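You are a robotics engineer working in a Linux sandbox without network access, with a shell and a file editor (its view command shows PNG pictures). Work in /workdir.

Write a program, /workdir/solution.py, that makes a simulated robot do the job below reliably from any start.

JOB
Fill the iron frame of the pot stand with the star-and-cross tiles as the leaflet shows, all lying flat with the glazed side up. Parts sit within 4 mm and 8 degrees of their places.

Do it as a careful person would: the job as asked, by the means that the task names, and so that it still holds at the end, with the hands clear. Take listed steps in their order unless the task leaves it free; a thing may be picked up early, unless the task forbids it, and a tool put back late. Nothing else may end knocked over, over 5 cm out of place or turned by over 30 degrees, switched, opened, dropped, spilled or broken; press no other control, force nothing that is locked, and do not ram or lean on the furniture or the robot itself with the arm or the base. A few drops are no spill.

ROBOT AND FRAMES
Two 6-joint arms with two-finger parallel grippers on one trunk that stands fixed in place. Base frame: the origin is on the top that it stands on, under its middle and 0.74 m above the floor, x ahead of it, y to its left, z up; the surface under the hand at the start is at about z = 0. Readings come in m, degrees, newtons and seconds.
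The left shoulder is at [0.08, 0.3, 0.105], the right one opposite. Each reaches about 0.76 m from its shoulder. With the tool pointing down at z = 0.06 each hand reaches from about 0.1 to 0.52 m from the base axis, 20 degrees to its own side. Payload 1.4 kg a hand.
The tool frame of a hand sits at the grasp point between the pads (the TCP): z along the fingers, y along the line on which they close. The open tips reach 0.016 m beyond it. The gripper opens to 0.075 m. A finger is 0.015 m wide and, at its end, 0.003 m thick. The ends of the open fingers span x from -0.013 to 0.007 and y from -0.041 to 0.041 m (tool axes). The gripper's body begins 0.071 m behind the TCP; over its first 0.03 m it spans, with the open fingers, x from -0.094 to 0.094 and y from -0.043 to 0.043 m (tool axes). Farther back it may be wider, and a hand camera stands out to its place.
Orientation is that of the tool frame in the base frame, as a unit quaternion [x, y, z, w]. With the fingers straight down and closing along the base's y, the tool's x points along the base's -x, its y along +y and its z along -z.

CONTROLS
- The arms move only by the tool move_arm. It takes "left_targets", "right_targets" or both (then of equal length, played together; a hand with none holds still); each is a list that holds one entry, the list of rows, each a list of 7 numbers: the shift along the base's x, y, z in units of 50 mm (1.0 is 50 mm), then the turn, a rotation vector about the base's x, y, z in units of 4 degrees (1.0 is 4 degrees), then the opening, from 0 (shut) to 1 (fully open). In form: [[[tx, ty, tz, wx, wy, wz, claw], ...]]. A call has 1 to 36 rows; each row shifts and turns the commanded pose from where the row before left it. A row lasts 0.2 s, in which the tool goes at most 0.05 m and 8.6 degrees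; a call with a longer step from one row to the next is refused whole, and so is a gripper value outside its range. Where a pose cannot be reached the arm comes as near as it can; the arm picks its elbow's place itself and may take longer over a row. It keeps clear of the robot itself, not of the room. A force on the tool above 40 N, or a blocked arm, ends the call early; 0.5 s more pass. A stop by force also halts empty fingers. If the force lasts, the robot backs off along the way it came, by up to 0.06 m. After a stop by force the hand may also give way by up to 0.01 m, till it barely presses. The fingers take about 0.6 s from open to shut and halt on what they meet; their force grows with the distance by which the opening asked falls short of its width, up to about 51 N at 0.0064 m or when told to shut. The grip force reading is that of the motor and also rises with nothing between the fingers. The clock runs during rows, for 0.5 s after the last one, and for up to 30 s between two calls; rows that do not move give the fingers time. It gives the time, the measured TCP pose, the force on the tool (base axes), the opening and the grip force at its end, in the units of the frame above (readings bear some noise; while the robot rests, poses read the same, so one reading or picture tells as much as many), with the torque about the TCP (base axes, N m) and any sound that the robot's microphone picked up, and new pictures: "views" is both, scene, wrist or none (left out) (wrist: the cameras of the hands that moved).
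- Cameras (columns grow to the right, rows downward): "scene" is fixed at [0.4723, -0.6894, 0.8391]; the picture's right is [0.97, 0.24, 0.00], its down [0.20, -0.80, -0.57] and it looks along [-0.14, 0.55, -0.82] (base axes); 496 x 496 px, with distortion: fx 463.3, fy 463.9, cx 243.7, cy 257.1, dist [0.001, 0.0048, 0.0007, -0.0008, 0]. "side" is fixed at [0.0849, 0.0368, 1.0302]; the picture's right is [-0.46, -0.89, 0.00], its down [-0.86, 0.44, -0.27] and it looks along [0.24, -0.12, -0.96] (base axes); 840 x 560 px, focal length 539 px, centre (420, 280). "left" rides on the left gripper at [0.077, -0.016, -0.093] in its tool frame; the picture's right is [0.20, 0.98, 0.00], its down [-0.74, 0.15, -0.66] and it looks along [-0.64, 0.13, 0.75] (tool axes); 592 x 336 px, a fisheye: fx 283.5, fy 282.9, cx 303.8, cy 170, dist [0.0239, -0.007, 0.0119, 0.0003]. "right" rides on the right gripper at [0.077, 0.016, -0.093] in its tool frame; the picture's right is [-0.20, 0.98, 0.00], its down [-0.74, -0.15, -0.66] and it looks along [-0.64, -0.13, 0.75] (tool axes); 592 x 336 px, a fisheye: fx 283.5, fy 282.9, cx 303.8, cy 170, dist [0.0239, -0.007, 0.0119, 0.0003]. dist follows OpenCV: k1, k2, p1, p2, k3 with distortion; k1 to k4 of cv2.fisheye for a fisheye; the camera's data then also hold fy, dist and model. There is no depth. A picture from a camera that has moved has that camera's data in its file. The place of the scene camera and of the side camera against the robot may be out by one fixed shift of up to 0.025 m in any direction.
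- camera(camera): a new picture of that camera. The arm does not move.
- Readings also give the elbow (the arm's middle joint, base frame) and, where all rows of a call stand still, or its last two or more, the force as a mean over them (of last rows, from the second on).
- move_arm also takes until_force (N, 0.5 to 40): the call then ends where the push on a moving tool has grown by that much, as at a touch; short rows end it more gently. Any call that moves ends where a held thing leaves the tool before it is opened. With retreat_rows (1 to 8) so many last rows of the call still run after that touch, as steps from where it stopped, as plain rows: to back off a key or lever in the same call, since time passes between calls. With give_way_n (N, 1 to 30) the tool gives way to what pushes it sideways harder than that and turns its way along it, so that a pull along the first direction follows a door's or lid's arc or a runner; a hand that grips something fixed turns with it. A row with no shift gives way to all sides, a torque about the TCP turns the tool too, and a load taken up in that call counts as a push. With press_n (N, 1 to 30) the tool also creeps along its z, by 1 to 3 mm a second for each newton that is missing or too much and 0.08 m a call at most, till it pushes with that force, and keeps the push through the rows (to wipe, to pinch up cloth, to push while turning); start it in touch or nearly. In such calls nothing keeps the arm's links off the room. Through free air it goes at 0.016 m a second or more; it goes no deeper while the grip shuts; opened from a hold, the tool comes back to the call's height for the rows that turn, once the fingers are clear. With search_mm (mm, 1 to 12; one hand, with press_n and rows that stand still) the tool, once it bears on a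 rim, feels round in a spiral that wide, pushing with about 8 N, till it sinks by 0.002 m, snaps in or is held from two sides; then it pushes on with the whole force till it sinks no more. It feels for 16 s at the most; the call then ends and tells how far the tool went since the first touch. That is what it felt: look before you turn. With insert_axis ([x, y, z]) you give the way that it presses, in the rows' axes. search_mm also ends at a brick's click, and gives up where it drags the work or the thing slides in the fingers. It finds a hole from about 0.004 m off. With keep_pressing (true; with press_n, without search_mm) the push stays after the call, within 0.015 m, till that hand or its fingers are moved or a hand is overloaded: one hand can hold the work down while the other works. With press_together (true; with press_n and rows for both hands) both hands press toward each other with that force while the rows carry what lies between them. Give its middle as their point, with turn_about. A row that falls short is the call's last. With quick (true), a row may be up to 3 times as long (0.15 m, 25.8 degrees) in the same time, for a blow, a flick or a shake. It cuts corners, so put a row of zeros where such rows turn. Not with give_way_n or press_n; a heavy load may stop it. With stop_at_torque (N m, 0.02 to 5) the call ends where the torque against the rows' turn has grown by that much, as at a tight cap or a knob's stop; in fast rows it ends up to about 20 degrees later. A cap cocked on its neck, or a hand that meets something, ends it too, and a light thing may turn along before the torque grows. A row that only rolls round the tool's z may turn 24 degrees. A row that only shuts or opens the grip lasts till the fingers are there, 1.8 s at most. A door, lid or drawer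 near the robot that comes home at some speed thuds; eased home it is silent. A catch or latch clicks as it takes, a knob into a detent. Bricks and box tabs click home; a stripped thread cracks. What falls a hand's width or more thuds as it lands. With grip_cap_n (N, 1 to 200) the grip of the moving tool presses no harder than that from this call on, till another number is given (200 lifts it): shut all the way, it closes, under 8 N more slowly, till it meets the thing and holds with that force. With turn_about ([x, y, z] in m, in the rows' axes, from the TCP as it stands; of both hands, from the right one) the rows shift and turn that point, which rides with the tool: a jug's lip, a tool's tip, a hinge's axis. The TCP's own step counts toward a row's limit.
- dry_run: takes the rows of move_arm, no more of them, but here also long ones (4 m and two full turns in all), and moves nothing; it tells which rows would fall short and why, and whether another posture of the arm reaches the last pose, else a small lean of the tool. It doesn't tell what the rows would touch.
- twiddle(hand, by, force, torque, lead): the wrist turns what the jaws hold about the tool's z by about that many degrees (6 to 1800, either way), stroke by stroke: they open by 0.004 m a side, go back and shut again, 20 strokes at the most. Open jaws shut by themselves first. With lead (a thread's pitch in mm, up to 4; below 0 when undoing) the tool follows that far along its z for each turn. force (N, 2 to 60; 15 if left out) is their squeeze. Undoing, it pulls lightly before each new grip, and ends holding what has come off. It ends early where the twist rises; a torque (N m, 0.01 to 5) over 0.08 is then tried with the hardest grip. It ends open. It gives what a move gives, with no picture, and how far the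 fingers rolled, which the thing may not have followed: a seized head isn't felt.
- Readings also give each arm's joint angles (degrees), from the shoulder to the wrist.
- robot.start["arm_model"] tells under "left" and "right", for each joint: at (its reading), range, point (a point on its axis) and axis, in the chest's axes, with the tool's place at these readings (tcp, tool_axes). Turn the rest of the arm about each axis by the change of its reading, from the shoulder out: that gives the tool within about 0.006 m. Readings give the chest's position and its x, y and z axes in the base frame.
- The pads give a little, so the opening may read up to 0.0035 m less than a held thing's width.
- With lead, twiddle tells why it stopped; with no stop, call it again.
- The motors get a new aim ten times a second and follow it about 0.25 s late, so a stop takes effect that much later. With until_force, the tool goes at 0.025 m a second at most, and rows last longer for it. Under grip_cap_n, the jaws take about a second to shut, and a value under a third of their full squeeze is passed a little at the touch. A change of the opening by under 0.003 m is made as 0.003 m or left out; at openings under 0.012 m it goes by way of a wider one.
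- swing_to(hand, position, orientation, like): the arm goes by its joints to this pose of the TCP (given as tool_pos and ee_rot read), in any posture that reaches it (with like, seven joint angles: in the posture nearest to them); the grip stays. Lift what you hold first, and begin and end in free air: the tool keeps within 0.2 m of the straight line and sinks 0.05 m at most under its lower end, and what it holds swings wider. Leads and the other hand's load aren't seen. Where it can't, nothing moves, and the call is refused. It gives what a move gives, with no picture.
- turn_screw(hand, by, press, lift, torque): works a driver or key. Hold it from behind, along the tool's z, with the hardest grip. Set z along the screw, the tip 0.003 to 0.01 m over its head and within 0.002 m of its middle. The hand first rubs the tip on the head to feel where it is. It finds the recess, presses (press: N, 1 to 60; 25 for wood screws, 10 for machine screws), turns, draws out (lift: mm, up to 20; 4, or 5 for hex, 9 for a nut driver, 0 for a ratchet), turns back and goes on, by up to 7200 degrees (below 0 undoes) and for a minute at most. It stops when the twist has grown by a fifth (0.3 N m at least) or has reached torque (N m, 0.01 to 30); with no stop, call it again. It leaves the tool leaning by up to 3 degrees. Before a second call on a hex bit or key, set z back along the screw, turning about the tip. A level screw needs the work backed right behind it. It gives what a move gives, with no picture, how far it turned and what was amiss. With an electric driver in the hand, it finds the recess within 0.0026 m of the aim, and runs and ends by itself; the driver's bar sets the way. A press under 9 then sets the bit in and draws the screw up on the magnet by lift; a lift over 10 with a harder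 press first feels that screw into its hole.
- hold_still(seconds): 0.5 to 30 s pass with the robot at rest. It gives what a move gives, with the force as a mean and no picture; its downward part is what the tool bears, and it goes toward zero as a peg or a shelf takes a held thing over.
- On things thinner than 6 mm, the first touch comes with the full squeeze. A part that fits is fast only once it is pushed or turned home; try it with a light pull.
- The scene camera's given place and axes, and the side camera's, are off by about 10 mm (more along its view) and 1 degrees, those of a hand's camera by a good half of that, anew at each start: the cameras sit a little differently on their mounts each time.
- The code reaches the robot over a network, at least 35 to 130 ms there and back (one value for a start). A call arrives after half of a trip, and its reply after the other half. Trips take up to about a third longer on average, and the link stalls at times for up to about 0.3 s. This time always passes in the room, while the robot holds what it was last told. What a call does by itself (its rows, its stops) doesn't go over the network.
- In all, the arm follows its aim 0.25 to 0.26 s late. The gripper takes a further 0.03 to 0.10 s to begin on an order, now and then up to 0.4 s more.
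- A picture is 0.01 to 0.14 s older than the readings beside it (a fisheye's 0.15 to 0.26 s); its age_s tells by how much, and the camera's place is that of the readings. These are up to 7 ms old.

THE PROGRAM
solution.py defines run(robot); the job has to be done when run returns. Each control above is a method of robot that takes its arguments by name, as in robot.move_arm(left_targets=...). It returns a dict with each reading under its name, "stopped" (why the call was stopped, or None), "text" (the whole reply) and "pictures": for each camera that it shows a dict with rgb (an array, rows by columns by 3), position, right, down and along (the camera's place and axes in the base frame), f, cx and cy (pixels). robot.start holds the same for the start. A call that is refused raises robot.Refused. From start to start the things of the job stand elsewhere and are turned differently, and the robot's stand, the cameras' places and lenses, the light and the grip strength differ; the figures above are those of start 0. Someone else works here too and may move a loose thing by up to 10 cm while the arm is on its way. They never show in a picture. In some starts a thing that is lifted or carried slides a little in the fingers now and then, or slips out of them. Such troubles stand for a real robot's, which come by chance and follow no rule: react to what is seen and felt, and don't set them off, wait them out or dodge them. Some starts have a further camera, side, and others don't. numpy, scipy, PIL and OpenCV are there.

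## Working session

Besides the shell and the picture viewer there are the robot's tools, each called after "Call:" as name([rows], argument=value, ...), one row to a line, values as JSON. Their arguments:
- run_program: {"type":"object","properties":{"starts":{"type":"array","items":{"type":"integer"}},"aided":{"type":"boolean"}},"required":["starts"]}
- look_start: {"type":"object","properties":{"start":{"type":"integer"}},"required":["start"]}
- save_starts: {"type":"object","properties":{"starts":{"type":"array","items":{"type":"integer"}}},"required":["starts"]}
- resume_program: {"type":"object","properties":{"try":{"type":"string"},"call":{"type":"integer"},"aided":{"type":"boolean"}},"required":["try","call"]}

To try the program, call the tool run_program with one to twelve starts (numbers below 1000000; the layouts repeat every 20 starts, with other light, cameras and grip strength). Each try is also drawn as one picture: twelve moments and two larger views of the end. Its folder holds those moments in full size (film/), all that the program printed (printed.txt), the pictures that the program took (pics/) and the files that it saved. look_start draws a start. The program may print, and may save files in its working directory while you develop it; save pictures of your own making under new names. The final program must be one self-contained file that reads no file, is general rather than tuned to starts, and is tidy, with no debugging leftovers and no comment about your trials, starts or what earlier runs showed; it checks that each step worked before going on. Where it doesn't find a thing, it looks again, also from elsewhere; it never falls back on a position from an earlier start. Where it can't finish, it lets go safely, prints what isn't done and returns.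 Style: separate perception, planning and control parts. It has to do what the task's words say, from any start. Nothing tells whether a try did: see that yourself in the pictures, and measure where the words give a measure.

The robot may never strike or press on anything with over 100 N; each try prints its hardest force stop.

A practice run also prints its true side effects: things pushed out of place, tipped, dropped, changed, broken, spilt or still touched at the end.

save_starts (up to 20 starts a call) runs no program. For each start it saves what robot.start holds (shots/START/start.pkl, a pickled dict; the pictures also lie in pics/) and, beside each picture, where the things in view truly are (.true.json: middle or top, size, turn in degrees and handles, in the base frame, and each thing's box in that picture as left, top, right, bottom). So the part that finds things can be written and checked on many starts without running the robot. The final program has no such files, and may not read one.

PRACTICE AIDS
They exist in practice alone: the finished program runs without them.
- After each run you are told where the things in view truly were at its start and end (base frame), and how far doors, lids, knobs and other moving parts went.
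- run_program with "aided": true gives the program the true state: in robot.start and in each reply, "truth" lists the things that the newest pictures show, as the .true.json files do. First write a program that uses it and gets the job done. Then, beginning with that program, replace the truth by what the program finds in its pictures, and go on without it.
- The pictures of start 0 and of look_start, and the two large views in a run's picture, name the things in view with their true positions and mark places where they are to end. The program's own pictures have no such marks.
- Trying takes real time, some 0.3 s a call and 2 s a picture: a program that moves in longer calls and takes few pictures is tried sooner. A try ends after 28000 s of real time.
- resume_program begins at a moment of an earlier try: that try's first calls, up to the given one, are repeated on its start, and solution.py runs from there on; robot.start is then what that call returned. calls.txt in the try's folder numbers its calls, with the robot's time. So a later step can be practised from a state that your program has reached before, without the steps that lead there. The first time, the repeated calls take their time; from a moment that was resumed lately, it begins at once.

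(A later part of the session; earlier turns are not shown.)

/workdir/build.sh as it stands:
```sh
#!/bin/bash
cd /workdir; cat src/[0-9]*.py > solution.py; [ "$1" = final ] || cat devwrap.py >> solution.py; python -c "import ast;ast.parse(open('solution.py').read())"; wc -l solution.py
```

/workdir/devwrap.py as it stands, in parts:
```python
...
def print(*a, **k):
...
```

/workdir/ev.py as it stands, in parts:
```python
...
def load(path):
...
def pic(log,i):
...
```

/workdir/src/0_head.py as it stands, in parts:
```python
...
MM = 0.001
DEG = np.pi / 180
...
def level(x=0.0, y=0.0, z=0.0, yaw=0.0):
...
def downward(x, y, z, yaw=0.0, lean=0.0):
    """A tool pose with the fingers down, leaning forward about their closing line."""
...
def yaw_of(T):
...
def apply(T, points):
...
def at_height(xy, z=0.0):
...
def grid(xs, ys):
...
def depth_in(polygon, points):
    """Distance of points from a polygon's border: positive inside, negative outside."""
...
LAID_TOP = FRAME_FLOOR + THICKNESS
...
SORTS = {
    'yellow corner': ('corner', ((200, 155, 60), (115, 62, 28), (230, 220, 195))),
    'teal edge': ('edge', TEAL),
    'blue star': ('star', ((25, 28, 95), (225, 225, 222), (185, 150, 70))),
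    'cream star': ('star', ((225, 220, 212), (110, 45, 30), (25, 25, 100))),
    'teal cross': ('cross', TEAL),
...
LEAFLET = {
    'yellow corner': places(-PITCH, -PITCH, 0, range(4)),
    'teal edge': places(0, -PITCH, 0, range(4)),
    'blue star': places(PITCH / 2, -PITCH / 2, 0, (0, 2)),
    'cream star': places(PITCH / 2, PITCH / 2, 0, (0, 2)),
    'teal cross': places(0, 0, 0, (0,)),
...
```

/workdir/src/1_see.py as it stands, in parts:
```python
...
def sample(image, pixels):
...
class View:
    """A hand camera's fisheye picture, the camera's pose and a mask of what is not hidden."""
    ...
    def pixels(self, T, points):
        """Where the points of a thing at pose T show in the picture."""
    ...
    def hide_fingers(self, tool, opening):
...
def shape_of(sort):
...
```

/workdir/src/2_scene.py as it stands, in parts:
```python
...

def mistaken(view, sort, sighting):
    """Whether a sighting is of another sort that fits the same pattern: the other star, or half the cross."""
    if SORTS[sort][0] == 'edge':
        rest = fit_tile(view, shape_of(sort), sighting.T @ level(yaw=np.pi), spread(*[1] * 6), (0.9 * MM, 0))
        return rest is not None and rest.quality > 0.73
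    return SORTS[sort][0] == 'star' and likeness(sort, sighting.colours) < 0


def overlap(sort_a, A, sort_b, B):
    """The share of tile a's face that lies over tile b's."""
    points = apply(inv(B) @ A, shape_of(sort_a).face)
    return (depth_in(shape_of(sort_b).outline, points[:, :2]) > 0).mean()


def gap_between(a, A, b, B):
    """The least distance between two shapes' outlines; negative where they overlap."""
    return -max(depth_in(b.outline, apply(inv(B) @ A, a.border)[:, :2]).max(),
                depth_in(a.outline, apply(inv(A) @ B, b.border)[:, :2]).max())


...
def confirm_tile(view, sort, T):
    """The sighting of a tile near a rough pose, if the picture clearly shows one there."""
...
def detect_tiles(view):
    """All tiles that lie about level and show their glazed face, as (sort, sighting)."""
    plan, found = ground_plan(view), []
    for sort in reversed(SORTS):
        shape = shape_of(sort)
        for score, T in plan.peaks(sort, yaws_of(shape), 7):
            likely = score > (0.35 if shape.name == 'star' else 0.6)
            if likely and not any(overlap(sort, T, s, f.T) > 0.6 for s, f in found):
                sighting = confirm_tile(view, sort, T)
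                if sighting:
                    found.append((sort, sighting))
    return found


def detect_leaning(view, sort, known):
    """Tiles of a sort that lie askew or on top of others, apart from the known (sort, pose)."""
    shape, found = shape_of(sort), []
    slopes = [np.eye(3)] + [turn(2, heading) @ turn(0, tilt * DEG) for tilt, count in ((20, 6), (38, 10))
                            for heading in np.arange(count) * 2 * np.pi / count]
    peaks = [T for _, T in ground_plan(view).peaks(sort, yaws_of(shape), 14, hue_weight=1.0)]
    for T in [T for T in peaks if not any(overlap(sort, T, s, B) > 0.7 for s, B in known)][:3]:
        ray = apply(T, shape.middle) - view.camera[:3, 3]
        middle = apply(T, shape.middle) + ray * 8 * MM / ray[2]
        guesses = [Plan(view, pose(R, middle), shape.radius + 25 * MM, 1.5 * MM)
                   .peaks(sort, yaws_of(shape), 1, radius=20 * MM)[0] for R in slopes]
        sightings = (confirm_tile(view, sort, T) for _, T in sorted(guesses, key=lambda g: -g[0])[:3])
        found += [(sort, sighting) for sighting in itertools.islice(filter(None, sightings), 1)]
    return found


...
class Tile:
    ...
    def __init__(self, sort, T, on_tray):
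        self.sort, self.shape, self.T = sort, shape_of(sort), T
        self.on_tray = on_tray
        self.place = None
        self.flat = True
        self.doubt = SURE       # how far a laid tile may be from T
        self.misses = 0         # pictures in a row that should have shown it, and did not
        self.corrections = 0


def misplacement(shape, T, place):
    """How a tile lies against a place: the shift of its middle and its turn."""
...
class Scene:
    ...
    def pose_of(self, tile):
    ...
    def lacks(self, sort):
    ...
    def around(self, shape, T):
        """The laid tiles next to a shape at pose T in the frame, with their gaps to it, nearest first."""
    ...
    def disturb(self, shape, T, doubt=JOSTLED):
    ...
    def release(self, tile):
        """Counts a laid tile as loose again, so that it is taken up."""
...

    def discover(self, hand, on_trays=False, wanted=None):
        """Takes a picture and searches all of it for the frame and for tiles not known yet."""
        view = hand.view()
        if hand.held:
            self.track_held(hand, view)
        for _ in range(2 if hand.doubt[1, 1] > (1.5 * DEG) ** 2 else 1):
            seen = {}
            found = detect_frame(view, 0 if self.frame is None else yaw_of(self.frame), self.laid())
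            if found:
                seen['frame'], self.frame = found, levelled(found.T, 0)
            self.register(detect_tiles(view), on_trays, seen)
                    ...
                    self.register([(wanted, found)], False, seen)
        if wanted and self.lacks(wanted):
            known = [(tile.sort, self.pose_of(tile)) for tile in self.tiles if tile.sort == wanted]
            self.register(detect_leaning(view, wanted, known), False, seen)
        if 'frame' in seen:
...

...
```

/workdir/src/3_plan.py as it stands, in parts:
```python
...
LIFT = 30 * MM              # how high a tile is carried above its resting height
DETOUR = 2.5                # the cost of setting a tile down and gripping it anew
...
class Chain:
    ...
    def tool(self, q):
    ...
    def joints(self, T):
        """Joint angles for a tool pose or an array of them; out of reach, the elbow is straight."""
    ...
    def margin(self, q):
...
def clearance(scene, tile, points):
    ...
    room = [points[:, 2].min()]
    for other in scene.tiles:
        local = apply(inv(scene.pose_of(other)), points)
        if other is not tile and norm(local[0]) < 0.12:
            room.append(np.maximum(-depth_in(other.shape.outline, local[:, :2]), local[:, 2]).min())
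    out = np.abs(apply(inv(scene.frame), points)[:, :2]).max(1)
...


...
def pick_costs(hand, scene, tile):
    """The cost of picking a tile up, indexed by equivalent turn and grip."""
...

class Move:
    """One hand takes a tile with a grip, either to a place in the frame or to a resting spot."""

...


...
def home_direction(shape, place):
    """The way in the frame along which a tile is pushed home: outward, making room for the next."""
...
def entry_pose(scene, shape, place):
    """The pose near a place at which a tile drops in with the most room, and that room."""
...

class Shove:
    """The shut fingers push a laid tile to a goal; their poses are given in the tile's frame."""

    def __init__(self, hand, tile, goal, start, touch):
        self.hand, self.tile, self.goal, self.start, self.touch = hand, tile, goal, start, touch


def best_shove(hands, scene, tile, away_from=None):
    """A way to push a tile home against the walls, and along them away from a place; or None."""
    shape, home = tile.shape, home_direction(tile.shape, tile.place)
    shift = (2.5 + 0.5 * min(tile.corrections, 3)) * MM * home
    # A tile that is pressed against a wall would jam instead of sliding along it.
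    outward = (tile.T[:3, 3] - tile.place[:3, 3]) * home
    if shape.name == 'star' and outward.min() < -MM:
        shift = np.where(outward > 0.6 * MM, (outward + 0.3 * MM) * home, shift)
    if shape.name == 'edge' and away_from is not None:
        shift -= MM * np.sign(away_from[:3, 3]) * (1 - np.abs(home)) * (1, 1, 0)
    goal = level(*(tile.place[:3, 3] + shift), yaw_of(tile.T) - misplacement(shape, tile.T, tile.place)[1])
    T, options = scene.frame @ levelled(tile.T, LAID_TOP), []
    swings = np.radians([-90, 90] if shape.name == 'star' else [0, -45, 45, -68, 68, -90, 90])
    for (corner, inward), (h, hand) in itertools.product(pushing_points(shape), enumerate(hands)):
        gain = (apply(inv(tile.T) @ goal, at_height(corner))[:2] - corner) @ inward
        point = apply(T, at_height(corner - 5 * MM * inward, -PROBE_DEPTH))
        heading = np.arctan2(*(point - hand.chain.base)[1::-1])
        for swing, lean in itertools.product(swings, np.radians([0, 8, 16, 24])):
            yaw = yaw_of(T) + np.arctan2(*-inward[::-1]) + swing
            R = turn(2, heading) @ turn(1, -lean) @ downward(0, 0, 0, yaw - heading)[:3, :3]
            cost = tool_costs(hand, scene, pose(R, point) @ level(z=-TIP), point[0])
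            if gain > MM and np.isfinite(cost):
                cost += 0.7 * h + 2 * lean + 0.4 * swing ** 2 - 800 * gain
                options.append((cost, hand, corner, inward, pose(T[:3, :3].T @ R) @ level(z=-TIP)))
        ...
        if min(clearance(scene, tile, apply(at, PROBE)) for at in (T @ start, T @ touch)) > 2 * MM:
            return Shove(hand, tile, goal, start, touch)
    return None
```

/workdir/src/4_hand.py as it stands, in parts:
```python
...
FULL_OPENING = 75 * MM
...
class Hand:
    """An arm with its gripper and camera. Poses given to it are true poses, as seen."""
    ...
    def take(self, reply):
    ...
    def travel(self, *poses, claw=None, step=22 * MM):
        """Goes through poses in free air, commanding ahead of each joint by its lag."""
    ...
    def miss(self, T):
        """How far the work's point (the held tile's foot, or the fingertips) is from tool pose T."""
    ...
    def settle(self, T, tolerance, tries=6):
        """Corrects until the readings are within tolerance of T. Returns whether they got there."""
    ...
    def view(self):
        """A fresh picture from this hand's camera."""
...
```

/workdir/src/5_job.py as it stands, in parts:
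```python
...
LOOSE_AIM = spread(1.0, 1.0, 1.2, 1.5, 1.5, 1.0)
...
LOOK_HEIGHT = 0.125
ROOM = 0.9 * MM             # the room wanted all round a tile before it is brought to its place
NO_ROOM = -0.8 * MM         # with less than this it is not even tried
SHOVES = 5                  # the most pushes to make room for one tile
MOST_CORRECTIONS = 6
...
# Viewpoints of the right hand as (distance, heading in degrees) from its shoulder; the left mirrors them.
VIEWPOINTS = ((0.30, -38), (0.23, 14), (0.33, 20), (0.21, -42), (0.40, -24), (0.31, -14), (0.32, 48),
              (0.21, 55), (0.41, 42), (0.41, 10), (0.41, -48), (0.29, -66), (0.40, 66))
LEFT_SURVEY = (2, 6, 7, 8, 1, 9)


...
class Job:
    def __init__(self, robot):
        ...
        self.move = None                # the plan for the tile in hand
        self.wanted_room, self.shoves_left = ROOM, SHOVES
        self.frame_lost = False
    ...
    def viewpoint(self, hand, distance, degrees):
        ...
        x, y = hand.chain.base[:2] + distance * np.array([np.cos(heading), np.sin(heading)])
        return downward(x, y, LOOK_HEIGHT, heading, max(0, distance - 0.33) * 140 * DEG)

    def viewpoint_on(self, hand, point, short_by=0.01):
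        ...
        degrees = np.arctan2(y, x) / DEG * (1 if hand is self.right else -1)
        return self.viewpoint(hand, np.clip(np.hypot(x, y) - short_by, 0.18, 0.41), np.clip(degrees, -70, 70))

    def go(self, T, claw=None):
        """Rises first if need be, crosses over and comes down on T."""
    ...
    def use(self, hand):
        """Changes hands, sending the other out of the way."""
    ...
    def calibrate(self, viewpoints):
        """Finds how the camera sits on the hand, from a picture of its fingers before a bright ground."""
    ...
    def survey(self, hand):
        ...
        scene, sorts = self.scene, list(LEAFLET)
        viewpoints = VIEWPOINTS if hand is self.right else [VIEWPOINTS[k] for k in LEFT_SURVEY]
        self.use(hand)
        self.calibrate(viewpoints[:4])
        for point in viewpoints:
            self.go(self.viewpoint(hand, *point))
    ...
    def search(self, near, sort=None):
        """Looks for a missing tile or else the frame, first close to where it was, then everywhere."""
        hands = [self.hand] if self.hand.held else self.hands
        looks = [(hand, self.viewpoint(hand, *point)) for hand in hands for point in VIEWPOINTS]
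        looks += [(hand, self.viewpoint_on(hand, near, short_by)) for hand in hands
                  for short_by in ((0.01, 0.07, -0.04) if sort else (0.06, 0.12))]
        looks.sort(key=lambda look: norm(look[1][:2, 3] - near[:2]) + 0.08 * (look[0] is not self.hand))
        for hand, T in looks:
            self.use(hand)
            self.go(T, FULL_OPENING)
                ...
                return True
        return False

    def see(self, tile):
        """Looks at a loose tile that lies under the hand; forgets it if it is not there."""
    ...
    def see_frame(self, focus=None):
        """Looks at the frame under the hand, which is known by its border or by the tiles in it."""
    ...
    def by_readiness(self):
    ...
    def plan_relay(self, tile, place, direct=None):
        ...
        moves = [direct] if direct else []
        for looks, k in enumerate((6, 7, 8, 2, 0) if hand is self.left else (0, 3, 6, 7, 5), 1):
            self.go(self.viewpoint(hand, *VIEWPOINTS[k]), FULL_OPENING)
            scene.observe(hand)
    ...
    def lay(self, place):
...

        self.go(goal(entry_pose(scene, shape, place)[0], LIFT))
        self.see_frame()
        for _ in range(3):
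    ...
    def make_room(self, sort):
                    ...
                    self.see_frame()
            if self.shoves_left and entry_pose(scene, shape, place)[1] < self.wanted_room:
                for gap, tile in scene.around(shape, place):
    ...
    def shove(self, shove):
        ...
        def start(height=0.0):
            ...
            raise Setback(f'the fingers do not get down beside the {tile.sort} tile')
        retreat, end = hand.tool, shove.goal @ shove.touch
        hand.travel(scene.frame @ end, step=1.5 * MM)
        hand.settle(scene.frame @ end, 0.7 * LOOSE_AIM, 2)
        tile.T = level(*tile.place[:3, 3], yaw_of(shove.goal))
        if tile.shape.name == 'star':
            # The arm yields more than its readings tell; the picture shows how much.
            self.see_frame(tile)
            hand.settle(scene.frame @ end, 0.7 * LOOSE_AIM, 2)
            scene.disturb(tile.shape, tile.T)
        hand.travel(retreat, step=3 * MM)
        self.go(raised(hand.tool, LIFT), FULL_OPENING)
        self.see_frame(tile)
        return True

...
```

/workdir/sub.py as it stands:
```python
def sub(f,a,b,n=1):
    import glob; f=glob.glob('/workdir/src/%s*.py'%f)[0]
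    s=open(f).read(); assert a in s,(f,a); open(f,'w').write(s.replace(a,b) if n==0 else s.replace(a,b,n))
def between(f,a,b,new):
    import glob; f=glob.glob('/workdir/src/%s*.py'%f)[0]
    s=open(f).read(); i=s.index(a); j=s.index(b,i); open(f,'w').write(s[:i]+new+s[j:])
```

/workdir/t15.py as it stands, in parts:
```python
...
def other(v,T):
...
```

```bash
cd /workdir && cat t26.py; for r in 0 13 19 21 22 24; do python t26.py 012_start$r | cut -c1-150; done | head -80
```

```text
from t16 import *
def one(log,e,name):
    return [x for x in state(log,e).split(' | ') if x.startswith(name)]
for run in sys.argv[1:]:
    st,log,ev=load('runs/'+run)
    for k,e in enumerate(ev):
        if e[2]=='call' and e[3]=='shove' and e[4].strip():
            w=e[4].replace('[',' ').replace(']',' ').split(); name='%s[%d,%d]'%(short(w[1]+' '+w[2]),float(w[3]),float(w[4]))
            obs=[]
            for f in ev[k+1:]:
                if f[2]=='call' and f[3]!='park': break
                if f[2]=='obs': obs.append(f)
            ss=[f for f in ev[k+1:] if f[2]=='settle'][:3]
            if len(obs)>=3: print(e[0],name,one(log,obs[1],name)[0][len(name):],'->',one(log,obs[-1],name)[0][len(name):],'miss',(ss[-1][4][:3]*1e3).round(1))
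86 yco[1,-1]  -0.7 3.0 -1.3(-0.4 3.3 -1) ->  0.7 0.7 -0.3(1.5 0.8 0) miss [ 0.1 -0.2  0.1]
584 yco[-1,1]  0.7 -2.7 -0.4(-0.0 -2.4 0) ->  -0.9 -0.2 -0.0(-0.6 -0.5 0) miss [-0.4  0.2  0.5]
763 ted[1,0]  0.5 5.5 -0.2(1.2 6.5 0) ->  0.8 1.8 -0.2(1.4 2.4 0) miss [0.3 0.8 0.8]
823 ted[-1,0]  -0.3 -3.6 0.1(0.1 -4.0 0) ->  -0.8 -3.0 -0.0(-1.1 -3.3 0) miss [-0.2  0.3  0.8]
836 ted[-1,0]  -0.6 -3.0 -0.1(-1.1 -3.3 0) ->  -0.8 -2.8 0.1(-0.1 -3.1 0) miss [-0.5  0.1 -0.7]
852 bst[-1,1]  0.0 -3.9 -0.2(-0.6 -3.8 0) ->  -0.2 -0.5 0.1(-0.5 -0.6 0) miss [-2.  -0.3 -0.2]
869 yco[1,1]  -1.5 0.6 0.4(-1.7 1.3 0) ->  0.8 0.6 0.2(1.4 1.1 0) miss [ 0.9  0.5 -1.1]
886 bst[1,-1]  -2.7 0.5 0.4(-2.6 1.0 1) ->  0.7 -1.4 -0.8(1.2 -1.1 0) miss [-0.6 -0.7 -0.7]
906 ted[1,0]  0.5 1.9 0.1(1.4 2.4 0) ->  1.0 1.7 -0.2(1.4 2.4 0) miss [ 0.4 -0.5  0.4]
917 ted[1,0]  0.7 1.7 -0.1(1.4 2.4 0) ->  0.7 1.8 -0.3(1.4 2.4 0) miss [-0.1  0.1 -1.1]
933 ted[1,0]  0.5 1.8 -0.3(1.4 2.4 0) ->  0.9 1.7 -0.1(1.4 2.4 0) miss [0.4 0.  2.3]
947 ted[1,0]  0.6 1.7 -0.0(1.4 2.4 0) ->  1.0 1.4 -0.2(1.6 1.4 0) miss [0.7 0.5 0.6]
136 yco[-1,1]  -0.3 -3.2 0.3(-0.4 -3.3 1) ->  -0.4 1.0 -0.1(-0.5 -0.2 0) miss [-0.7 -0.8 -2.1]
194 yco[1,1]  -1.1 -3.1 -5.0(-0.7 -3.0 -4) ->  0.9 0.9 0.2(0.7 1.5 0) miss [ 1.7  0.3 -1.3]
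355 yco[1,-1]  0.2 2.4 0.4(1.5 2.4 1) ->  0.9 -0.1 -0.3(1.5 0.3 0) miss [-0.2  0.1 -1. ]
368 ted[1,0]  -0.7 1.1 -1.4(-0.1 1.7 -1) ->  1.0 1.5 0.0(0.9 1.9 0) miss [-0.2 -0.3 -0.5]
385 ted[0,1]  2.1 -1.1 1.5(2.0 -0.9 2) ->  0.6 0.8 0.1(0.1 1.0 0) miss [0.7 0.7 0.4]
505 bst[1,-1]  -1.3 2.9 0.9(-0.9 3.6 1) ->  0.6 -0.4 1.8(1.3 -0.3 2) miss [-0.2 -0.1 -0.9]
525 ted[1,0]  0.8 2.5 -0.1(0.8 2.9 0) ->  0.9 0.6 -0.0(0.9 0.9 0) miss [-0.1  0.8  0.9]
542 ted[1,0]  0.8 0.6 -0.0(0.9 0.9 0) ->  0.7 -0.5 0.4(1.0 -0.0 1) miss [0.1 0.3 0.6]
682 cst[-1,-1]  -0.4 1.3 0.4(-0.2 1.6 1) ->  -0.5 -1.1 -1.3(-0.1 -1.4 -1) miss [-0.6 -0.   0.5]
329 ted[1,0]  0.3 3.7 -0.2(0.4 3.3 -1) ->  0.6 1.8 0.3(0.6 1.2 0) miss [ 0.1 -0.  -1.3]
464 ted[1,0]  0.4 4.3 -0.1(1.2 3.9 0) ->  0.6 0.9 -0.0(1.1 0.3 0) miss [1.4 0.6 1.1]
482 bst[1,-1]  -2.9 0.7 -0.3(-3.7 1.0 -1) ->  1.3 -1.2 -0.7(1.0 -0.8 -1) miss [ 0.1 -0.2  0.3]
498 ted[0,1]  2.2 0.8 0.1(2.4 0.5 0) ->  1.9 0.7 0.1(2.4 0.5 0) miss [ 0.5  0.2 -0.1]
511 ted[0,1]  2.1 0.8 0.1(2.4 0.5 0) ->  2.0 0.6 0.2(2.4 0.5 0) miss [-0.1  0.3 -0.1]
523 ted[0,1]  2.0 0.8 0.1(2.4 0.5 0) ->  0.6 0.6 -0.6(1.2 0.8 -1) miss [-0.3 -0.1 -0.1]
539 yco[1,1]  -1.6 -0.1 0.2(-1.2 0.1 0) ->  0.6 0.9 -0.1(1.9 0.8 0) miss [ 1.5  0.3 -2. ]
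553 ted[1,0]  0.5 0.9 0.2(1.1 0.3 0) ->  0.9 0.3 -0.1(1.1 0.3 0) miss [ 1.5 -0.   0.6]
612 ted[0,-1]  -2.5 -0.7 0.2(-2.4 -0.5 0) ->  -1.9 -1.1 -0.0(-2.5 -0.5 -1) miss [0.5 0.5 0.3]
626 ted[0,-1]  -2.0 -1.1 -0.1(-2.5 -0.5 -1) ->  -0.1 -1.1 -0.2(-1.1 -0.8 0) miss [ 0.2 -0.1  0.7]
640 bst[-1,1]  0.3 -1.8 -0.3(1.0 -1.4 -1) ->  -1.0 0.0 0.1(-0.1 0.3 0) miss [-0.2  0.  -0.5]
655 ted[-1,0]  0.0 -1.0 -0.2(0.3 -0.5 -1) ->  -0.9 0.9 -0.0(-1.3 1.9 0) miss [-0.6 -0.8  0.4]
715 cst[1,1]  -0.8 -1.2 1.0(-0.3 -1.6 1) ->  0.5 0.1 1.7(0.9 0.3 1) miss [ 1.6 -0.  -0.7]
56 yco[1,1]  -0.5 -3.0 0.8(-0.3 -2.6 1) ->  0.8 0.9 0.0(0.8 1.2 0) miss [ 0.5  1.8 -1.4]
187 yco[-1,1]  0.9 -1.9 5.3(0.6 -2.5 6) ->  -1.0 1.0 -0.1(-1.2 0.8 0) miss [-0.8  0.9 -0.5]
347 yco[1,-1]  -0.5 1.6 3.2(0.2 2.0 4) ->  0.8 -0.4 -0.0(1.4 0.1 0) miss [ 0.7 -0.5 -0.7]
363 ted[1,0]  -0.9 -0.7 1.7(-0.5 -0.7 2) ->  0.8 0.2 0.1(0.7 -0.2 0) miss [-0.1  0.1 -0.7]
464 ted[0,-1]  -4.6 -1.1 -0.0(-4.6 -1.6 0) ->  -3.0 -1.0 -0.1(-3.4 -0.9 0) miss [ 3.4 -1.1  1.1]
480 ted[0,-1]  -3.3 -1.1 -0.1(-3.4 -0.9 0) ->  -3.0 -1.0 -0.0(-3.4 -0.9 0) miss [ 2.9 -0.5  0.2]
493 ted[0,1]  1.9 -0.6 0.8(1.8 -0.8 1) ->  -0.4 1.0 0.0(-0.8 1.0 0) miss [ 0.3  1.  -0.8]
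508 ted[0,-1]  -3.1 -1.1 -0.1(-3.4 -0.9 0) ->  -1.3 -1.1 0.2(-1.4 -1.4 0) miss [ 2.1 -2.2 -0.6]
521 ted[1,0]  1.0 0.6 -0.3(1.0 0.8 0) ->  0.8 -0.6 0.2(0.7 -0.1 1) miss [ 0.1  0.3 -1.4]
535 ted[0,-1]  -1.4 -1.1 -0.1(-1.4 -1.4 0) ->  -2.0 -1.0 -0.0(-1.4 -1.4 0) miss [ 2.8 -1.7 -0.4]
548 ted[0,-1]  -2.0 -1.1 0.0(-1.4 -1.4 0) ->  -0.3 -1.1 0.1(-0.5 -1.7 0) miss [ 1.1 -0.5 -0.8]
686 cst[1,1]  0.6 -1.7 -1.0(0.7 -2.0 -1) ->  0.7 -0.4 -2.0(-0.0 -0.7 -2) miss [ 0.2  0.7 -0. ]
702 bst[-1,1]  0.6 -0.9 -0.9(-0.0 -1.5 -1) ->  -0.5 0.8 -0.1(-1.7 -0.1 -0) miss [-0.6 -0.3 -0.8]
717 bst[1,-1]  -1.0 -0.1 -1.4(-0.7 -0.5 -1) ->  0.5 -1.2 -1.6(0.2 -0.8 -1) miss [-0.1 -0.5  0.4]
213 yco[1,1]  -3.3 -1.2 -0.3(-3.5 -0.7 0) ->  1.0 0.9 -0.0(0.7 2.0 0) miss [ 0.5  2.2 -1.6]
374 yco[1,-1]  -2.8 0.9 -0.5(-2.8 1.7 0) ->  0.6 -0.8 -0.1(1.0 -0.6 0) miss [ 0.7  0.1 -1.5]
497 ted[1,0]  -1.8 -0.3 -1.3(-1.9 0.3 -1) ->  0.7 0.1 0.0(0.2 1.3 0) miss [ 0.7  0.2 -0.9]
565 ted[1,0]  -0.4 4.7 0.9(-0.5 5.4 1) ->  0.9 1.0 -0.1(0.2 1.3 0) miss [ 1.  -1.1 -0.6]
626 ted[0,1]  1.3 0.4 -0.6(0.8 1.0 0) ->  0.7 0.3 -1.0(-0.1 1.1 -1) miss [0.1 0.2 0.6]
641 ted[0,1]  0.7 0.4 -1.0(-0.1 1.1 -1) ->  0.1 0.9 -0.1(-0.2 1.1 0) miss [-0.2  0.5 -0. ]
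657 bst[1,-1]  -0.5 2.3 -2.0(-1.0 2.9 -2) ->  0.8 -0.1 -0.8(0.8 0.7 0) miss [ 0.6 -0.1 -0.6]
674 ted[1,0]  0.8 0.8 0.0(0.2 1.3 0) ->  0.9 -1.6 0.0(0.0 -0.7 0) miss [1.3 0.2 0.6]
691 yco[-1,-1]  1.6 1.4 2.2(1.0 1.6 3) ->  -0.9 -1.0 0.3(-0.6 -1.0 0) miss [-0.3  0.1  0.7]
852 cst[1,1]  -0.0 -3.0 -0.2(-0.9 -1.9 0) ->  1.2 0.5 -1.8(0.5 2.0 -2) miss [ 0.5  0.4 -0.7]
871 bst[-1,1]  0.1 -1.0 -0.0(-0.5 -0.6 0) ->  -0.5 1.2 0.1(-1.4 1.4 0) miss [-0.6  0.1 -0.6]
237 yco[1,1]  -2.4 -1.8 1.2(-2.5 -0.8 1) ->  0.7 0.9 0.1(1.0 1.6 0) miss [ 1.4  1.1 -1.8]
252 yco[-1,1]  -0.6 -2.7 0.5(-0.3 -3.3 1) ->  -1.1 -0.0 0.0(-0.9 -1.1 0) miss [-0.9 -0.3  0.2]
343 ted[-1,0]  -0.6 -3.0 -0.1(-0.1 -3.6 0) ->  -0.9 -2.6 -0.1(-0.1 -3.6 0) miss [ 0.  -0.1 -0.7]
434 ted[0,-1]  -0.3 1.7 -0.1(0.8 1.4 0) ->  -1.5 -0.0 -1.3(-0.6 -0.5 -1) miss [0.  0.2 1.1]
447 ted[1,0]  -1.0 0.0 1.2(-0.4 0.8 2) ->  0.7 1.0 0.1(1.8 1.3 0) miss [1.9 0.  0.3]
569 ted[1,0]  1.2 1.1 -0.1(1.8 1.3 0) ->  0.8 0.7 0.2(1.8 1.4 1) miss [ 0.2  0.5 -0.4]
582 ted[1,0]  0.9 0.8 0.1(1.8 1.4 1) ->  0.9 -0.3 0.3(1.4 -0.6 1) miss [-0.1  0.  -1.1]
595 ted[-1,0]  -0.9 -2.4 0.0(-0.1 -3.6 0) ->  -1.0 -1.9 0.1(-0.9 -2.4 0) miss [ 0.5 -0.1  1. ]
613 ted[-1,0]  -0.9 -1.8 -0.1(-0.9 -2.4 0) ->  -0.9 -0.3 -0.0(-0.8 -1.4 0) miss [-0.2  0.1  0.2]
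626 ted[0,-1]  -1.5 -0.1 -1.4(-0.6 -0.5 -1) ->  1.3 -1.0 -0.0(2.4 -0.9 0) miss [-1.3 -0.3 -1.7]
766 cst[1,1]  -2.4 -0.4 -1.1(-2.4 0.1 -1) ->  -1.0 0.6 -0.9(-1.1 1.9 -1) miss [ 2.   0.6 -1.6]
783 cst[1,1]  -0.9 0.6 -0.9(-1.1 1.9 -1) ->  -0.6 0.7 -0.7(-1.1 1.9 0) miss [ 0.2  0.4 -1.1]
800 bst[-1,1]  -0.9 -0.9 -0.4(-0.7 -0.2 0) ->  -1.0 1.2 0.4(-0.4 1.8 1) miss [ 0.1 -0.2  0.2]
815 cst[-1,-1]  0.5 0.5 0.1(1.2 0.7 1) ->  -0.7 -1.2 -0.7(-0.1 -1.2 0) miss [-0.4 -0.3  0.5]
```

```bash
cd /workdir && cat > t45.py <<'E'
from t16 import *
# held tile just before letting go against where it then lay
class R: pass
for run in sorted(glob.glob('runs/'+sys.argv[1]+'*')):
    st,log,ev=load(run); R.start=st; out=[]
    for k,e in enumerate(ev):
        if e[2]=='call' and e[3]=='let_go':
            o=[f for f in ev[:k] if f[2]=='obs'][-1][3]; nx=[f for f in ev[k:] if f[2]=='obs']
            if o['caller']!='see_frame' or not nx or o['load'] is None or sys.argv[2] not in o['held']: continue
            h=Hand(R,o['side']); h.error=o['error']; h.take(log[e[0]-1][1]); sh=shape_of(o['held'])
            T=inv(o['frame'])@h.tool@o['load']; pl=min(LEAFLET[o['held']],key=lambda p:norm(p[:3,3]-T[:3,3]))
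            o2=nx[0][3]; L=[inv(o2['frame'])@t[1] for t in o2['tiles'] if t[2] is not None and np.allclose(t[2],pl)][0]
            f=lambda X:((inv(pl)@X)[:3,3]*1e3).round(1)
            h2=Hand(R,o['side']); h2.error=o['error']; h2.take(log[e[0]][1]); T2=inv(o['frame'])@h2.tool@o['load']
            h3=Hand(R,o['side']); h3.error=o['error']; h3.take(log[e[0]+1][1]); T3=inv(o['frame'])@h3.tool@o['load']
            print(run[9:],e[0],np.sign(pl[:2,3].round(3)),'w%.0f'%(h.opening*1e3),'held',f(T),'relaxed',f(T2)[:2],'open',f(T3)[:2],'lay',f(L)[:2],'yaw %.1f'%(misplacement(sh,L,pl)[1]*57))
E
python t45.py 012_start2 edge
```

```text
start21 226 [ 0. -1.] w19 held [-0.3 -1.4  0.1] relaxed [-0.3 -1.4] open [-0.3 -1.4] lay [ 0.2 -0.5] yaw 0.2
start21 256 [-1.  0.] w19 held [ 0.4 -1.8  0.4] relaxed [ 0.5 -1.5] open [ 0.6 -1.4] lay [ 0.5 -0.5] yaw 0.2
start21 300 [1. 0.] w8 held [-0.2 -0.7  5.2] relaxed [-0.8 -0.5] open [-0.8 -0.6] lay [-0.5  0.8] yaw 1.5
start21 342 [0. 1.] w8 held [-0.4 -1.9  6.4] relaxed [-0.4 -1.9] open [-0.6 -1.9] lay [-1.9  0.7] yaw 1.1
start22 271 [ 0. -1.] w19 held [-0.1 -1.3  0. ] relaxed [-0.3 -1.2] open [-0.2 -1.2] lay [ 0.5 -0.9] yaw -0.1
start22 419 [-1.  0.] w19 held [-0.1 -1.5  0.8] relaxed [-0.1 -1.2] open [-0.  -1.1] lay [ 0.3 -0.8] yaw 0.2
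start22 458 [0. 1.] w19 held [-0.6 -2.2  1.5] relaxed [-0.7 -2.1] open [-0.8 -2.1] lay [-1.5 -0.6] yaw -0.6
start22 492 [1. 0.] w8 held [-0.4 -1.2  7.2] relaxed [-0.3 -0.8] open [-0.2 -0.8] lay [-0.7  1.7] yaw -1.4
start23 220 [ 0. -1.] w19 held [-0.8 -2.2  0.1] relaxed [-0.8 -2.2] open [-0.9 -2.2] lay [-0.8 -0.7] yaw 0.0
start23 255 [-1.  0.] w19 held [ 0.5 -1.8  0.7] relaxed [ 0.8 -1.6] open [ 0.9 -1.6] lay [ 1.1 -0.7] yaw 0.2
start23 296 [1. 0.] w8 held [-0.8 -0.8  4.1] relaxed [-1.  -0.7] open [-1.1 -1.1] lay [-0.3 -0.5] yaw -0.0
start23 333 [0. 1.] w19 held [-1.4 -2.2  0.6] relaxed [-1.5 -2. ] open [-1.6 -1.9] lay [-1.9 -0.8] yaw -0.2
start24 293 [ 0. -1.] w19 held [-0.1 -1.6  0.5] relaxed [-0.3 -1.5] open [-0.5 -1.6] lay [-0.4  1.6] yaw -0.1
start24 336 [-1.  0.] w19 held [ 0.4 -2.1  0.1] relaxed [ 0.4 -1.8] open [ 0.4 -1.8] lay [ 3. -1.] yaw -0.1
start24 390 [1. 0.] w8 held [-0.2 -0.6  5.4] relaxed [-0.2 -0.2] open [-0.3  0.3] lay [0.2 1. ] yaw 1.1
start24 427 [0. 1.] w19 held [-0.2 -1.2  0.5] relaxed [-0.3 -0.9] open [-0.8 -1. ] lay [ 0.1 -0.9] yaw 0.0
start25 211 [ 0. -1.] w19 held [ 0.2 -0.9  0.4] relaxed [ 0.1 -0.4] open [-0.3 -0.1] lay [ 0.2 -0.8] yaw -0.1
start25 244 [-1.  0.] w19 held [-0.1 -1.6  0.4] relaxed [-0.3 -1.5] open [-0.2 -1. ] lay [ 0.4 -0.7] yaw -0.1
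start25 277 [0. 1.] w19 held [ 0.7 -1.7  0.4] relaxed [ 0.7 -1.8] open [ 0.2 -1.5] lay [0.2 0.1] yaw -0.5
start25 309 [1. 0.] w8 held [-0.3 -1.   4.7] relaxed [-0.2 -0.8] open [-0.5 -0.8] lay [-0.1 -0.1] yaw -0.8
start26 184 [ 0. -1.] w19 held [-0.2 -1.9  0.5] relaxed [-0.2 -1.8] open [ 0.1 -1.4] lay [1.3 0.4] yaw 0.6
start26 216 [0. 1.] w19 held [ 0.4 -1.9  0.1] relaxed [ 0.4 -1.8] open [ 0.4 -1.7] lay [ 0.4 -0.9] yaw -0.1
start26 248 [-1.  0.] w19 held [ 0.1 -2.  -0.1] relaxed [-0.1 -1.7] open [ 0.2 -2.9] lay [-1.1 -0.9] yaw -0.1
start26 284 [1. 0.] w8 held [ 0.1 -1.3  5.6] relaxed [-0.3 -1.1] open [-0.3 -1.1] lay [-1.5  1. ] yaw 0.6
start27 220 [0. 1.] w19 held [-0.3 -1.8  0.2] relaxed [-0.3 -1.9] open [ 0.9 -2.3] lay [-0.3  0.5] yaw -0.3
start27 255 [-1.  0.] w19 held [-0.9 -1.5  0.2] relaxed [-1.3 -1. ] open [-1.6 -0.9] lay [-1.  -0.9] yaw -0.0
start27 288 [1. 0.] w8 held [ 0.3 -1.6  5.1] relaxed [ 0.3 -1.5] open [ 0.4 -1.5] lay [-1.3 -0.6] yaw 0.1
start27 328 [ 0. -1.] w8 held [-0.3 -1.6  7.2] relaxed [ 0.2 -1.6] open [ 0.6 -1.9] lay [0.7 1.7] yaw -0.3
```

```bash
cd /workdir && cat > t46.py <<'E'
from ds import *
st,log,ev=load('runs/012_start18'); p=pic(log,3)[1]
class R: start=st
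J=Job(R)
xs,ys=np.arange(0.0,0.64,.01),np.arange(-.8,.8,.01); P=at_height(grid(ys,xs)[...,::-1],LAID_TOP)
ring=at_height(np.array([[np.cos(a),np.sin(a)] for a in np.arange(12)*np.pi/6]+[[0,0]])*.03)
def cover(h,T):
    v=View(p,T@h.mount); v.hide_fingers(T,.075); c=v.camera[:3,3]+.1*v.camera[:3,2]
    ok=np.mean([sample(v.clear,v.pixels(np.eye(4),P+r))>.99 for r in ring],0)>.92
    return ok&(norm(P-v.camera[:3,3],axis=-1)<.34)&(np.abs(P[...,:2]-c[:2]).max(-1)<.21)
def draw_map(looks):
    n=sum(cover(h,T).astype(int) for h,T in looks); im=np.array([[0,0,200],[0,200,255],[120,220,120],[60,160,60]],np.uint8)[np.minimum(n,3)]
    im=cv2.resize(im[::-1,::-1],None,fx=6,fy=6,interpolation=cv2.INTER_NEAREST)
    f=lambda x,y:(int((ys[-1]-y)*600+3),int((xs[-1]-x)*600+3))
    for s in(1,-1):
        for r in(.01,.12,.52): cv2.circle(im,f(.08,.3*s),int(r*600),(0,0,0),1)
    for h,T in looks: cv2.circle(im,f(*T[:2,3]),3,(255,0,0),-1)
    return im
if __name__=='__main__':
    looks=[(h,J.viewpoint(h,*q)) for h in J.hands for q in VIEWPOINTS]
    print([round(np.degrees(h.chain.margin(h.chain.joints(T)))) for h,T in looks[:len(VIEWPOINTS)]])
    cv2.imwrite('v/a.png',draw_map(looks))
E
python t46.py
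```

```text
[10, 13, 8, 12, 13, 10, 9, 12, 14, 14, 14, 11, 13]
```

View /workdir/v/a.png

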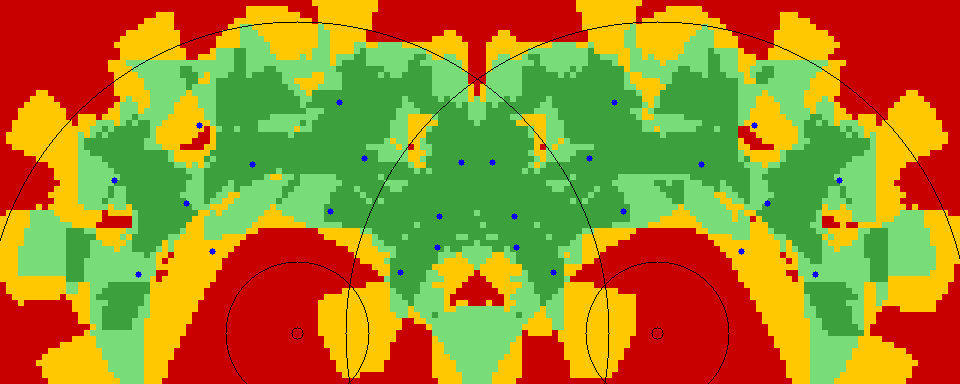

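```bash
cd /workdir && cat > ed.py <<'E'
from sub import *
sub('5','''        return downward(x, y, LOOK_HEIGHT, heading, max(0, distance - 0.33) * 140 * DEG)''',
'''        lean = np.interp(distance, (0.17, 0.21, 0.33, 0.41), (-18, 0, 0, 11)) * DEG
        return downward(x, y, LOOK_HEIGHT, heading, lean)''')
sub('5','np.clip(np.hypot(x, y) - short_by, 0.18, 0.41)','np.clip(np.hypot(x, y) - short_by, 0.17, 0.41)')
E
python ed.py; cat > t47.py <<'E'
from t46 import *
looks=[(h,J.viewpoint(h,*q)) for h in J.hands for q in VIEWPOINTS]
n=sum(cover(h,T).astype(int) for h,T in looks)
r=np.hypot(P[...,0]-.08,np.abs(P[...,1])-.3); want=(r>.13)&(r<.52)&(P[...,0]>.15)&(np.abs(P[...,1])<.68)
cands={(d,a):sum(cover(h,J.viewpoint(h,d,a)).astype(int) for h in J.hands) for d in(.17,.19,.21,.25,.29,.33,.37,.41) for a in range(-66,67,6)}
for _ in range(6):
    sc=lambda m:(np.array([3,1,0])[np.minimum(m,2)]*want).sum()
    k=min(cands,key=lambda k:sc(n+cands[k])); n=n+cands[k]; h=J.right; q=h.chain.joints(J.viewpoint(h,*k))
    print(k,((n==0)&want).sum(),((n==1)&want).sum(),np.degrees(q).round(0),np.degrees(h.chain.margin(q)).round(0))
E
python t47.py
```

```text
(0.17, 6) 205 1090 [  6.   3.  93. 102.  -0.   0.] 0.0
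(0.37, -30) 153 824 [-30.  27.  57.  91.   0.   0.] 11.0
(0.19, 30) 112 566 [30. -0. 93. 96. -0.  0.] 6.0
(0.41, -18) 72 431 [-18.  32.  50.  88.   0.   0.] 14.0
(0.19, -18) 62 261 [-18.  -0.  93.  96.  -0.   0.] 6.0
(0.41, -36) 38 215 [-36.  32.  50.  88.   0.   0.] 14.0
```

```bash
cd /workdir && cat > ed.py <<'E'
from sub import *
sub('5','(-18, 0, 0, 11)','(-11, 0, 0, 11)')
E
python ed.py; python t47.py
```

```text
(0.17, -6) 214 1036 [-6. -3. 96. 97. -0.  0.] 4.0
(0.37, -30) 162 770 [-30.  27.  57.  91.   0.   0.] 11.0
(0.17, 24) 111 535 [24. -3. 96. 97. -0.  0.] 4.0
(0.41, -18) 71 400 [-18.  32.  50.  88.   0.   0.] 14.0
(0.41, 36) 46 342 [36. 32. 50. 88.  0.  0.] 14.0
(0.33, -42) 30 272 [-42.  23.  63.  94.   0.   0.] 8.0
```

```bash
cd /workdir && cat > ed.py <<'E'
from sub import *
sub('5','''VIEWPOINTS = ((0.30, -38), (0.23, 14), (0.33, 20), (0.21, -42), (0.40, -24), (0.31, -14), (0.32, 48),
              (0.21, 55), (0.41, 42), (0.41, 10), (0.41, -48), (0.29, -66), (0.40, 66))
LEFT_SURVEY = (2, 6, 7, 8, 1, 9)
''','''VIEWPOINTS = ((0.30, -38), (0.23, 14), (0.33, 20), (0.17, -8), (0.21, -42), (0.37, -30), (0.41, -16),
              (0.31, -14), (0.32, 48), (0.21, 55), (0.17, 26), (0.41, 40), (0.41, 10), (0.41, -48),
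              (0.29, -66), (0.40, 66))
SURVEY = {'right': VIEWPOINTS, 'left': ((0.33, 20), (0.32, 48), (0.21, 55), (0.41, 42), (0.23, 14), (0.41, 10))}
# Viewpoints from which to look for bare ground.
GROUND_SURVEY = {'right': ((0.30, -38), (0.21, -42), (0.32, 48), (0.21, 55), (0.31, -14)),
                 'left': ((0.32, 48), (0.21, 55), (0.41, 42), (0.33, 20), (0.30, -38))}
''')
sub('5','''        viewpoints = VIEWPOINTS if hand is self.right else [VIEWPOINTS[k] for k in LEFT_SURVEY]
        self.use(hand)
        self.calibrate(viewpoints[:4])
        for point in viewpoints:''','''        self.use(hand)
        self.calibrate(SURVEY[hand.side][:4])
        for point in SURVEY[hand.side]:''')
sub('5','''        for looks, k in enumerate((6, 7, 8, 2, 0) if hand is self.left else (0, 3, 6, 7, 5), 1):
            self.go(self.viewpoint(hand, *VIEWPOINTS[k]), FULL_OPENING)''','''        for looks, point in enumerate(GROUND_SURVEY[hand.side], 1):
            self.go(self.viewpoint(hand, *point), FULL_OPENING)''')
between('5','''        for hand, T in looks:
            self.use(hand)''','''    def see(self''','''        for some in (looks[:5], looks[5:]):
            for askew in (False, True) if sort else (False,):
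                for hand, T in some:
                    self.use(hand)
                    self.go(T, FULL_OPENING)
                    seen = self.scene.discover(hand, wanted=sort, askew=askew)
                    if not self.scene.lacks(sort) if sort else 'frame' in seen:
                        return True
        return False

''')
sub('5','''"""Looks for a missing tile or else the frame, first close to where it was, then everywhere."""''',
'''"""Looks for a missing tile or else the frame, first close to where it was, then everywhere.

        A tile is looked for lying flat, and failing that lying askew.
        """''')
sub('2','def discover(self, hand, on_trays=False, wanted=None):','def discover(self, hand, on_trays=False, wanted=None, askew=False):')
sub('2','''        if wanted and self.lacks(wanted):
            known = [(tile.sort, self.pose_of(tile)) for tile in self.tiles if tile.sort == wanted]
''','''        if askew and self.lacks(wanted):
            known = [(tile.sort, self.pose_of(tile)) for tile in self.tiles if SORTS[tile.sort][1] == SORTS[wanted][1]]
''')
sub('2','''        found += [(sort, sighting) for sighting in itertools.islice(filter(None, sightings), 1)]
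''','''        sighting = next(filter(None, sightings), None)
        if sighting and not any(overlap(sort, sighting.T, s, B, view) > 0.5 for s, B in known):
            found.append((sort, sighting))
''')
between('2','def overlap(','def gap_between','''def overlap(view, sort_a, A, sort_b, B):
    """The share of tile a's face that the view shows in front of tile b's, or behind it."""
    eye, points = (inv(B) @ view.camera)[:3, 3], apply(inv(B) @ A, shape_of(sort_a).face)
    points = eye + (points - eye) * eye[2] / (eye[2] - points[:, 2:])
    return (depth_in(shape_of(sort_b).outline, points[:, :2]) > 0).mean()


''')
sub('2','overlap(sort, sighting.T, s, B, view)','overlap(view, sort, sighting.T, s, B)')
sub('2','overlap(sort, T, s, B)','overlap(view, sort, T, s, B)')
sub('2','''            if likely and not any(overlap(sort, T, s, f.T) > 0.6 for s, f in found):
                sighting = confirm_tile(view, sort, T)
                if sighting:
''','''            if likely and not any(overlap(view, sort, T, s, f.T) > 0.6 for s, f in found):
                sighting = confirm_tile(view, sort, T)
                if sighting and not any(overlap(view, sort, sighting.T, s, f.T) > 0.25 for s, f in found):
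''')
between('2','def mistaken(','    if SORTS[sort][0] == \'edge\'','''def mistaken(view, sort, sighting):
    """Whether something else fits the pattern: the other star, half the cross, or any dark corner."""
    if SORTS[sort][0] == 'corner':
        return sighting.colours[0].mean() < min(95, 0.8 * sighting.colours[3].mean())
''')
# shoves
between('3','class Shove:','''    T, options = scene.frame''','''class Shove:
    """The shut fingers push a laid tile toward a wished position, aiming at a pose a little beyond.

    Their poses at the start and at first touch are given in the tile's frame.
    """

    def __init__(self, hand, tile, wish, goal, inward, start, touch):
        self.hand, self.tile, self.wish, self.goal, self.start, self.touch = hand, tile, wish, goal, start, touch
        self.sense = np.sign((goal[:2, :2] @ inward).round(1))

    def remainder(self):
        """The shift in the frame that the tile still lacks, as far as these fingers can give it."""
        return self.sense * np.clip(self.sense * (self.wish - self.tile.T[:3, 3])[:2], 0, 2.5 * MM)


def best_shove(hands, scene, tile, away_from=None):
    """A way to push a tile home against the walls, and along them away from a place; or None."""
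    shape, home = tile.shape, home_direction(tile.shape, tile.place)
    wish = tile.place[:3, 3] + 0.8 * MM * home
    if shape.name == 'edge' and away_from is not None:
        wish -= MM * np.sign(away_from[:3, 3]) * (1 - np.abs(home)) * (1, 1, 0)
    beyond = (1.7 + 0.5 * min(tile.corrections, 3)) * MM * home
    # A tile that is pressed against a wall would jam instead of sliding along it.
    lack = wish - tile.T[:3, 3]
    if shape.name == 'star' and (lack * home).max() > 1.8 * MM:
        beyond = np.where(lack * home < 0.2 * MM, 0.3 * MM * home - lack, beyond)
    if shape.name == 'edge' and norm((lack * (1 - np.abs(home)))[:2]) > MM:
        beyond = np.where(home, -0.3 * MM * home, 0.7 * MM * np.sign(lack)) * (1, 1, 0)
    goal = level(*(wish + beyond), yaw_of(tile.T) - misplacement(shape, tile.T, tile.place)[1])
''')
sub('3','return Shove(hand, tile, goal, start, touch)','return Shove(hand, tile, wish, goal, inward, start, touch)')
between('5','''        retreat, end = hand.tool''','''        hand.travel(retreat''','''        retreat, end = hand.tool, shove.goal @ shove.touch
        tile.T = level(*shove.wish, yaw_of(shove.goal))
        for _ in range(3):
            hand.travel(scene.frame @ end, step=1.5 * MM)
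            hand.settle(scene.frame @ end, 0.7 * LOOSE_AIM, 2)
            # The arm yields more than its readings tell; a picture shows where the tile has got to.
            seen = self.see_frame(tile)
            scene.disturb(tile.shape, tile.T)
            if tile not in seen or norm(shove.remainder()) < 0.7 * MM:
                break
            short = hand.miss(scene.frame @ end)[0][:3] @ scene.frame[:3, :2]
            end = level(*(1.3 * shove.remainder() - short)) @ end
''')
sub('5','''        self.use(hand)
        self.go(start(LIFT), 0)''','''        tile.shoves += 1
        self.use(hand)
        self.go(start(LIFT), 0)''')
between('5','''            if self.shoves_left and''','''        return False

    def shove''','''            room, neighbours = entry_pose(scene, shape, place)[1], scene.around(shape, place)
            for gap, tile in neighbours:
                narrow = room < self.wanted_room and gap < self.wanted_room + 0.2 * MM
                if narrow and tile.shoves < SHOVES and self.shove(best_shove(self.by_readiness(), scene, tile, place)):
                    return True
            if room < NO_ROOM and scene.can_take_up(neighbours[0][1]):
                scene.release(neighbours[0][1])
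                return True
''')
sub('5','scene.can_take_up(neighbours[0][1])','can_take_up(self.hands, scene, neighbours[0][1])')
sub('3','class Move:','''def can_take_up(hands, scene, tile):
    return min(pick_costs(hand, scene, tile).min() for hand in hands) < 2 * DETOUR


class Move:''')
sub('5','SHOVES = 5                  # the most pushes to make room for one tile','SHOVES = 2                  # the most pushes that a tile gets to make room for the next')
sub('5','self.wanted_room, self.shoves_left = ROOM, SHOVES','self.wanted_room = ROOM',0)
sub('2','        self.corrections = 0\n','        self.corrections = self.shoves = 0\n')
sub('5','''        self.go(goal(entry_pose(scene, shape, place)[0], LIFT))
''','''        for other in scene.tiles:
            other.shoves = 0
        self.go(goal(entry_pose(scene, shape, place)[0], LIFT))
''')
E
python ed.py && ./build.sh && sed -n '/    def shove/,/    def tamp/p' src/5_job.py; grep -n "overlap(" src/*.py | cut -c1-150
```

```text
2214 solution.py
    def shove(self, shove):
        """Lowers the shut fingers beside a laid tile and pushes it along, if there is a way to."""
        if shove is None:
            return False
        hand, tile, scene = shove.hand, shove.tile, self.scene

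        def start(height=0.0):
            return raised(scene.frame @ levelled(tile.T, LAID_TOP) @ shove.start, height)

        tile.shoves += 1
        self.use(hand)
        self.go(start(LIFT), 0)
        self.see_frame(tile)
        hand.travel(start(PROBE_DEPTH + 5 * MM), step=8 * MM)
        self.see_frame(tile)
        hand.settle(start(PROBE_DEPTH + 3 * MM), LOOSE_AIM, 4)
        hand.travel(start(), step=3 * MM)
        hand.settle(start(), 1.5 * LOOSE_AIM, 2)
        scene.disturb(tile.shape, tile.T)
        if hand.miss(start())[0][2] < -4.5 * MM:
            raise Setback(f'the fingers do not get down beside the {tile.sort} tile')
        retreat, end = hand.tool, shove.goal @ shove.touch
        tile.T = level(*shove.wish, yaw_of(shove.goal))
        for _ in range(3):
            hand.travel(scene.frame @ end, step=1.5 * MM)
            hand.settle(scene.frame @ end, 0.7 * LOOSE_AIM, 2)
            # The arm yields more than its readings tell; a picture shows where the tile has got to.
            seen = self.see_frame(tile)
            scene.disturb(tile.shape, tile.T)
            if tile not in seen or norm(shove.remainder()) < 0.7 * MM:
                break
            short = hand.miss(scene.frame @ end)[0][:3] @ scene.frame[:3, :2]
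            end = level(*(1.3 * shove.remainder() - short)) @ end
        hand.travel(retreat, step=3 * MM)
        self.go(raised(hand.tool, LIFT), FULL_OPENING)
        self.see_frame(tile)
        return True

    def tamp(self, tile):
src/2_scene.py:22:def overlap(view, sort_a, A, sort_b, B):
src/2_scene.py:84:            if likely and not any(overlap(view, sort, T, s, f.T) > 0.6 for s, f in found):
src/2_scene.py:86:                if sighting and not any(overlap(view, sort, sighting.T, s, f.T) > 0.25 for s, f in found):
src/2_scene.py:97:    for T in [T for T in peaks if not any(overlap(view, sort, T, s, B) > 0.7 for s, B in known)][:3]:
src/2_scene.py:104:        if sighting and not any(overlap(view, sort, sighting.T, s, B) > 0.5 for s, B in known):
```

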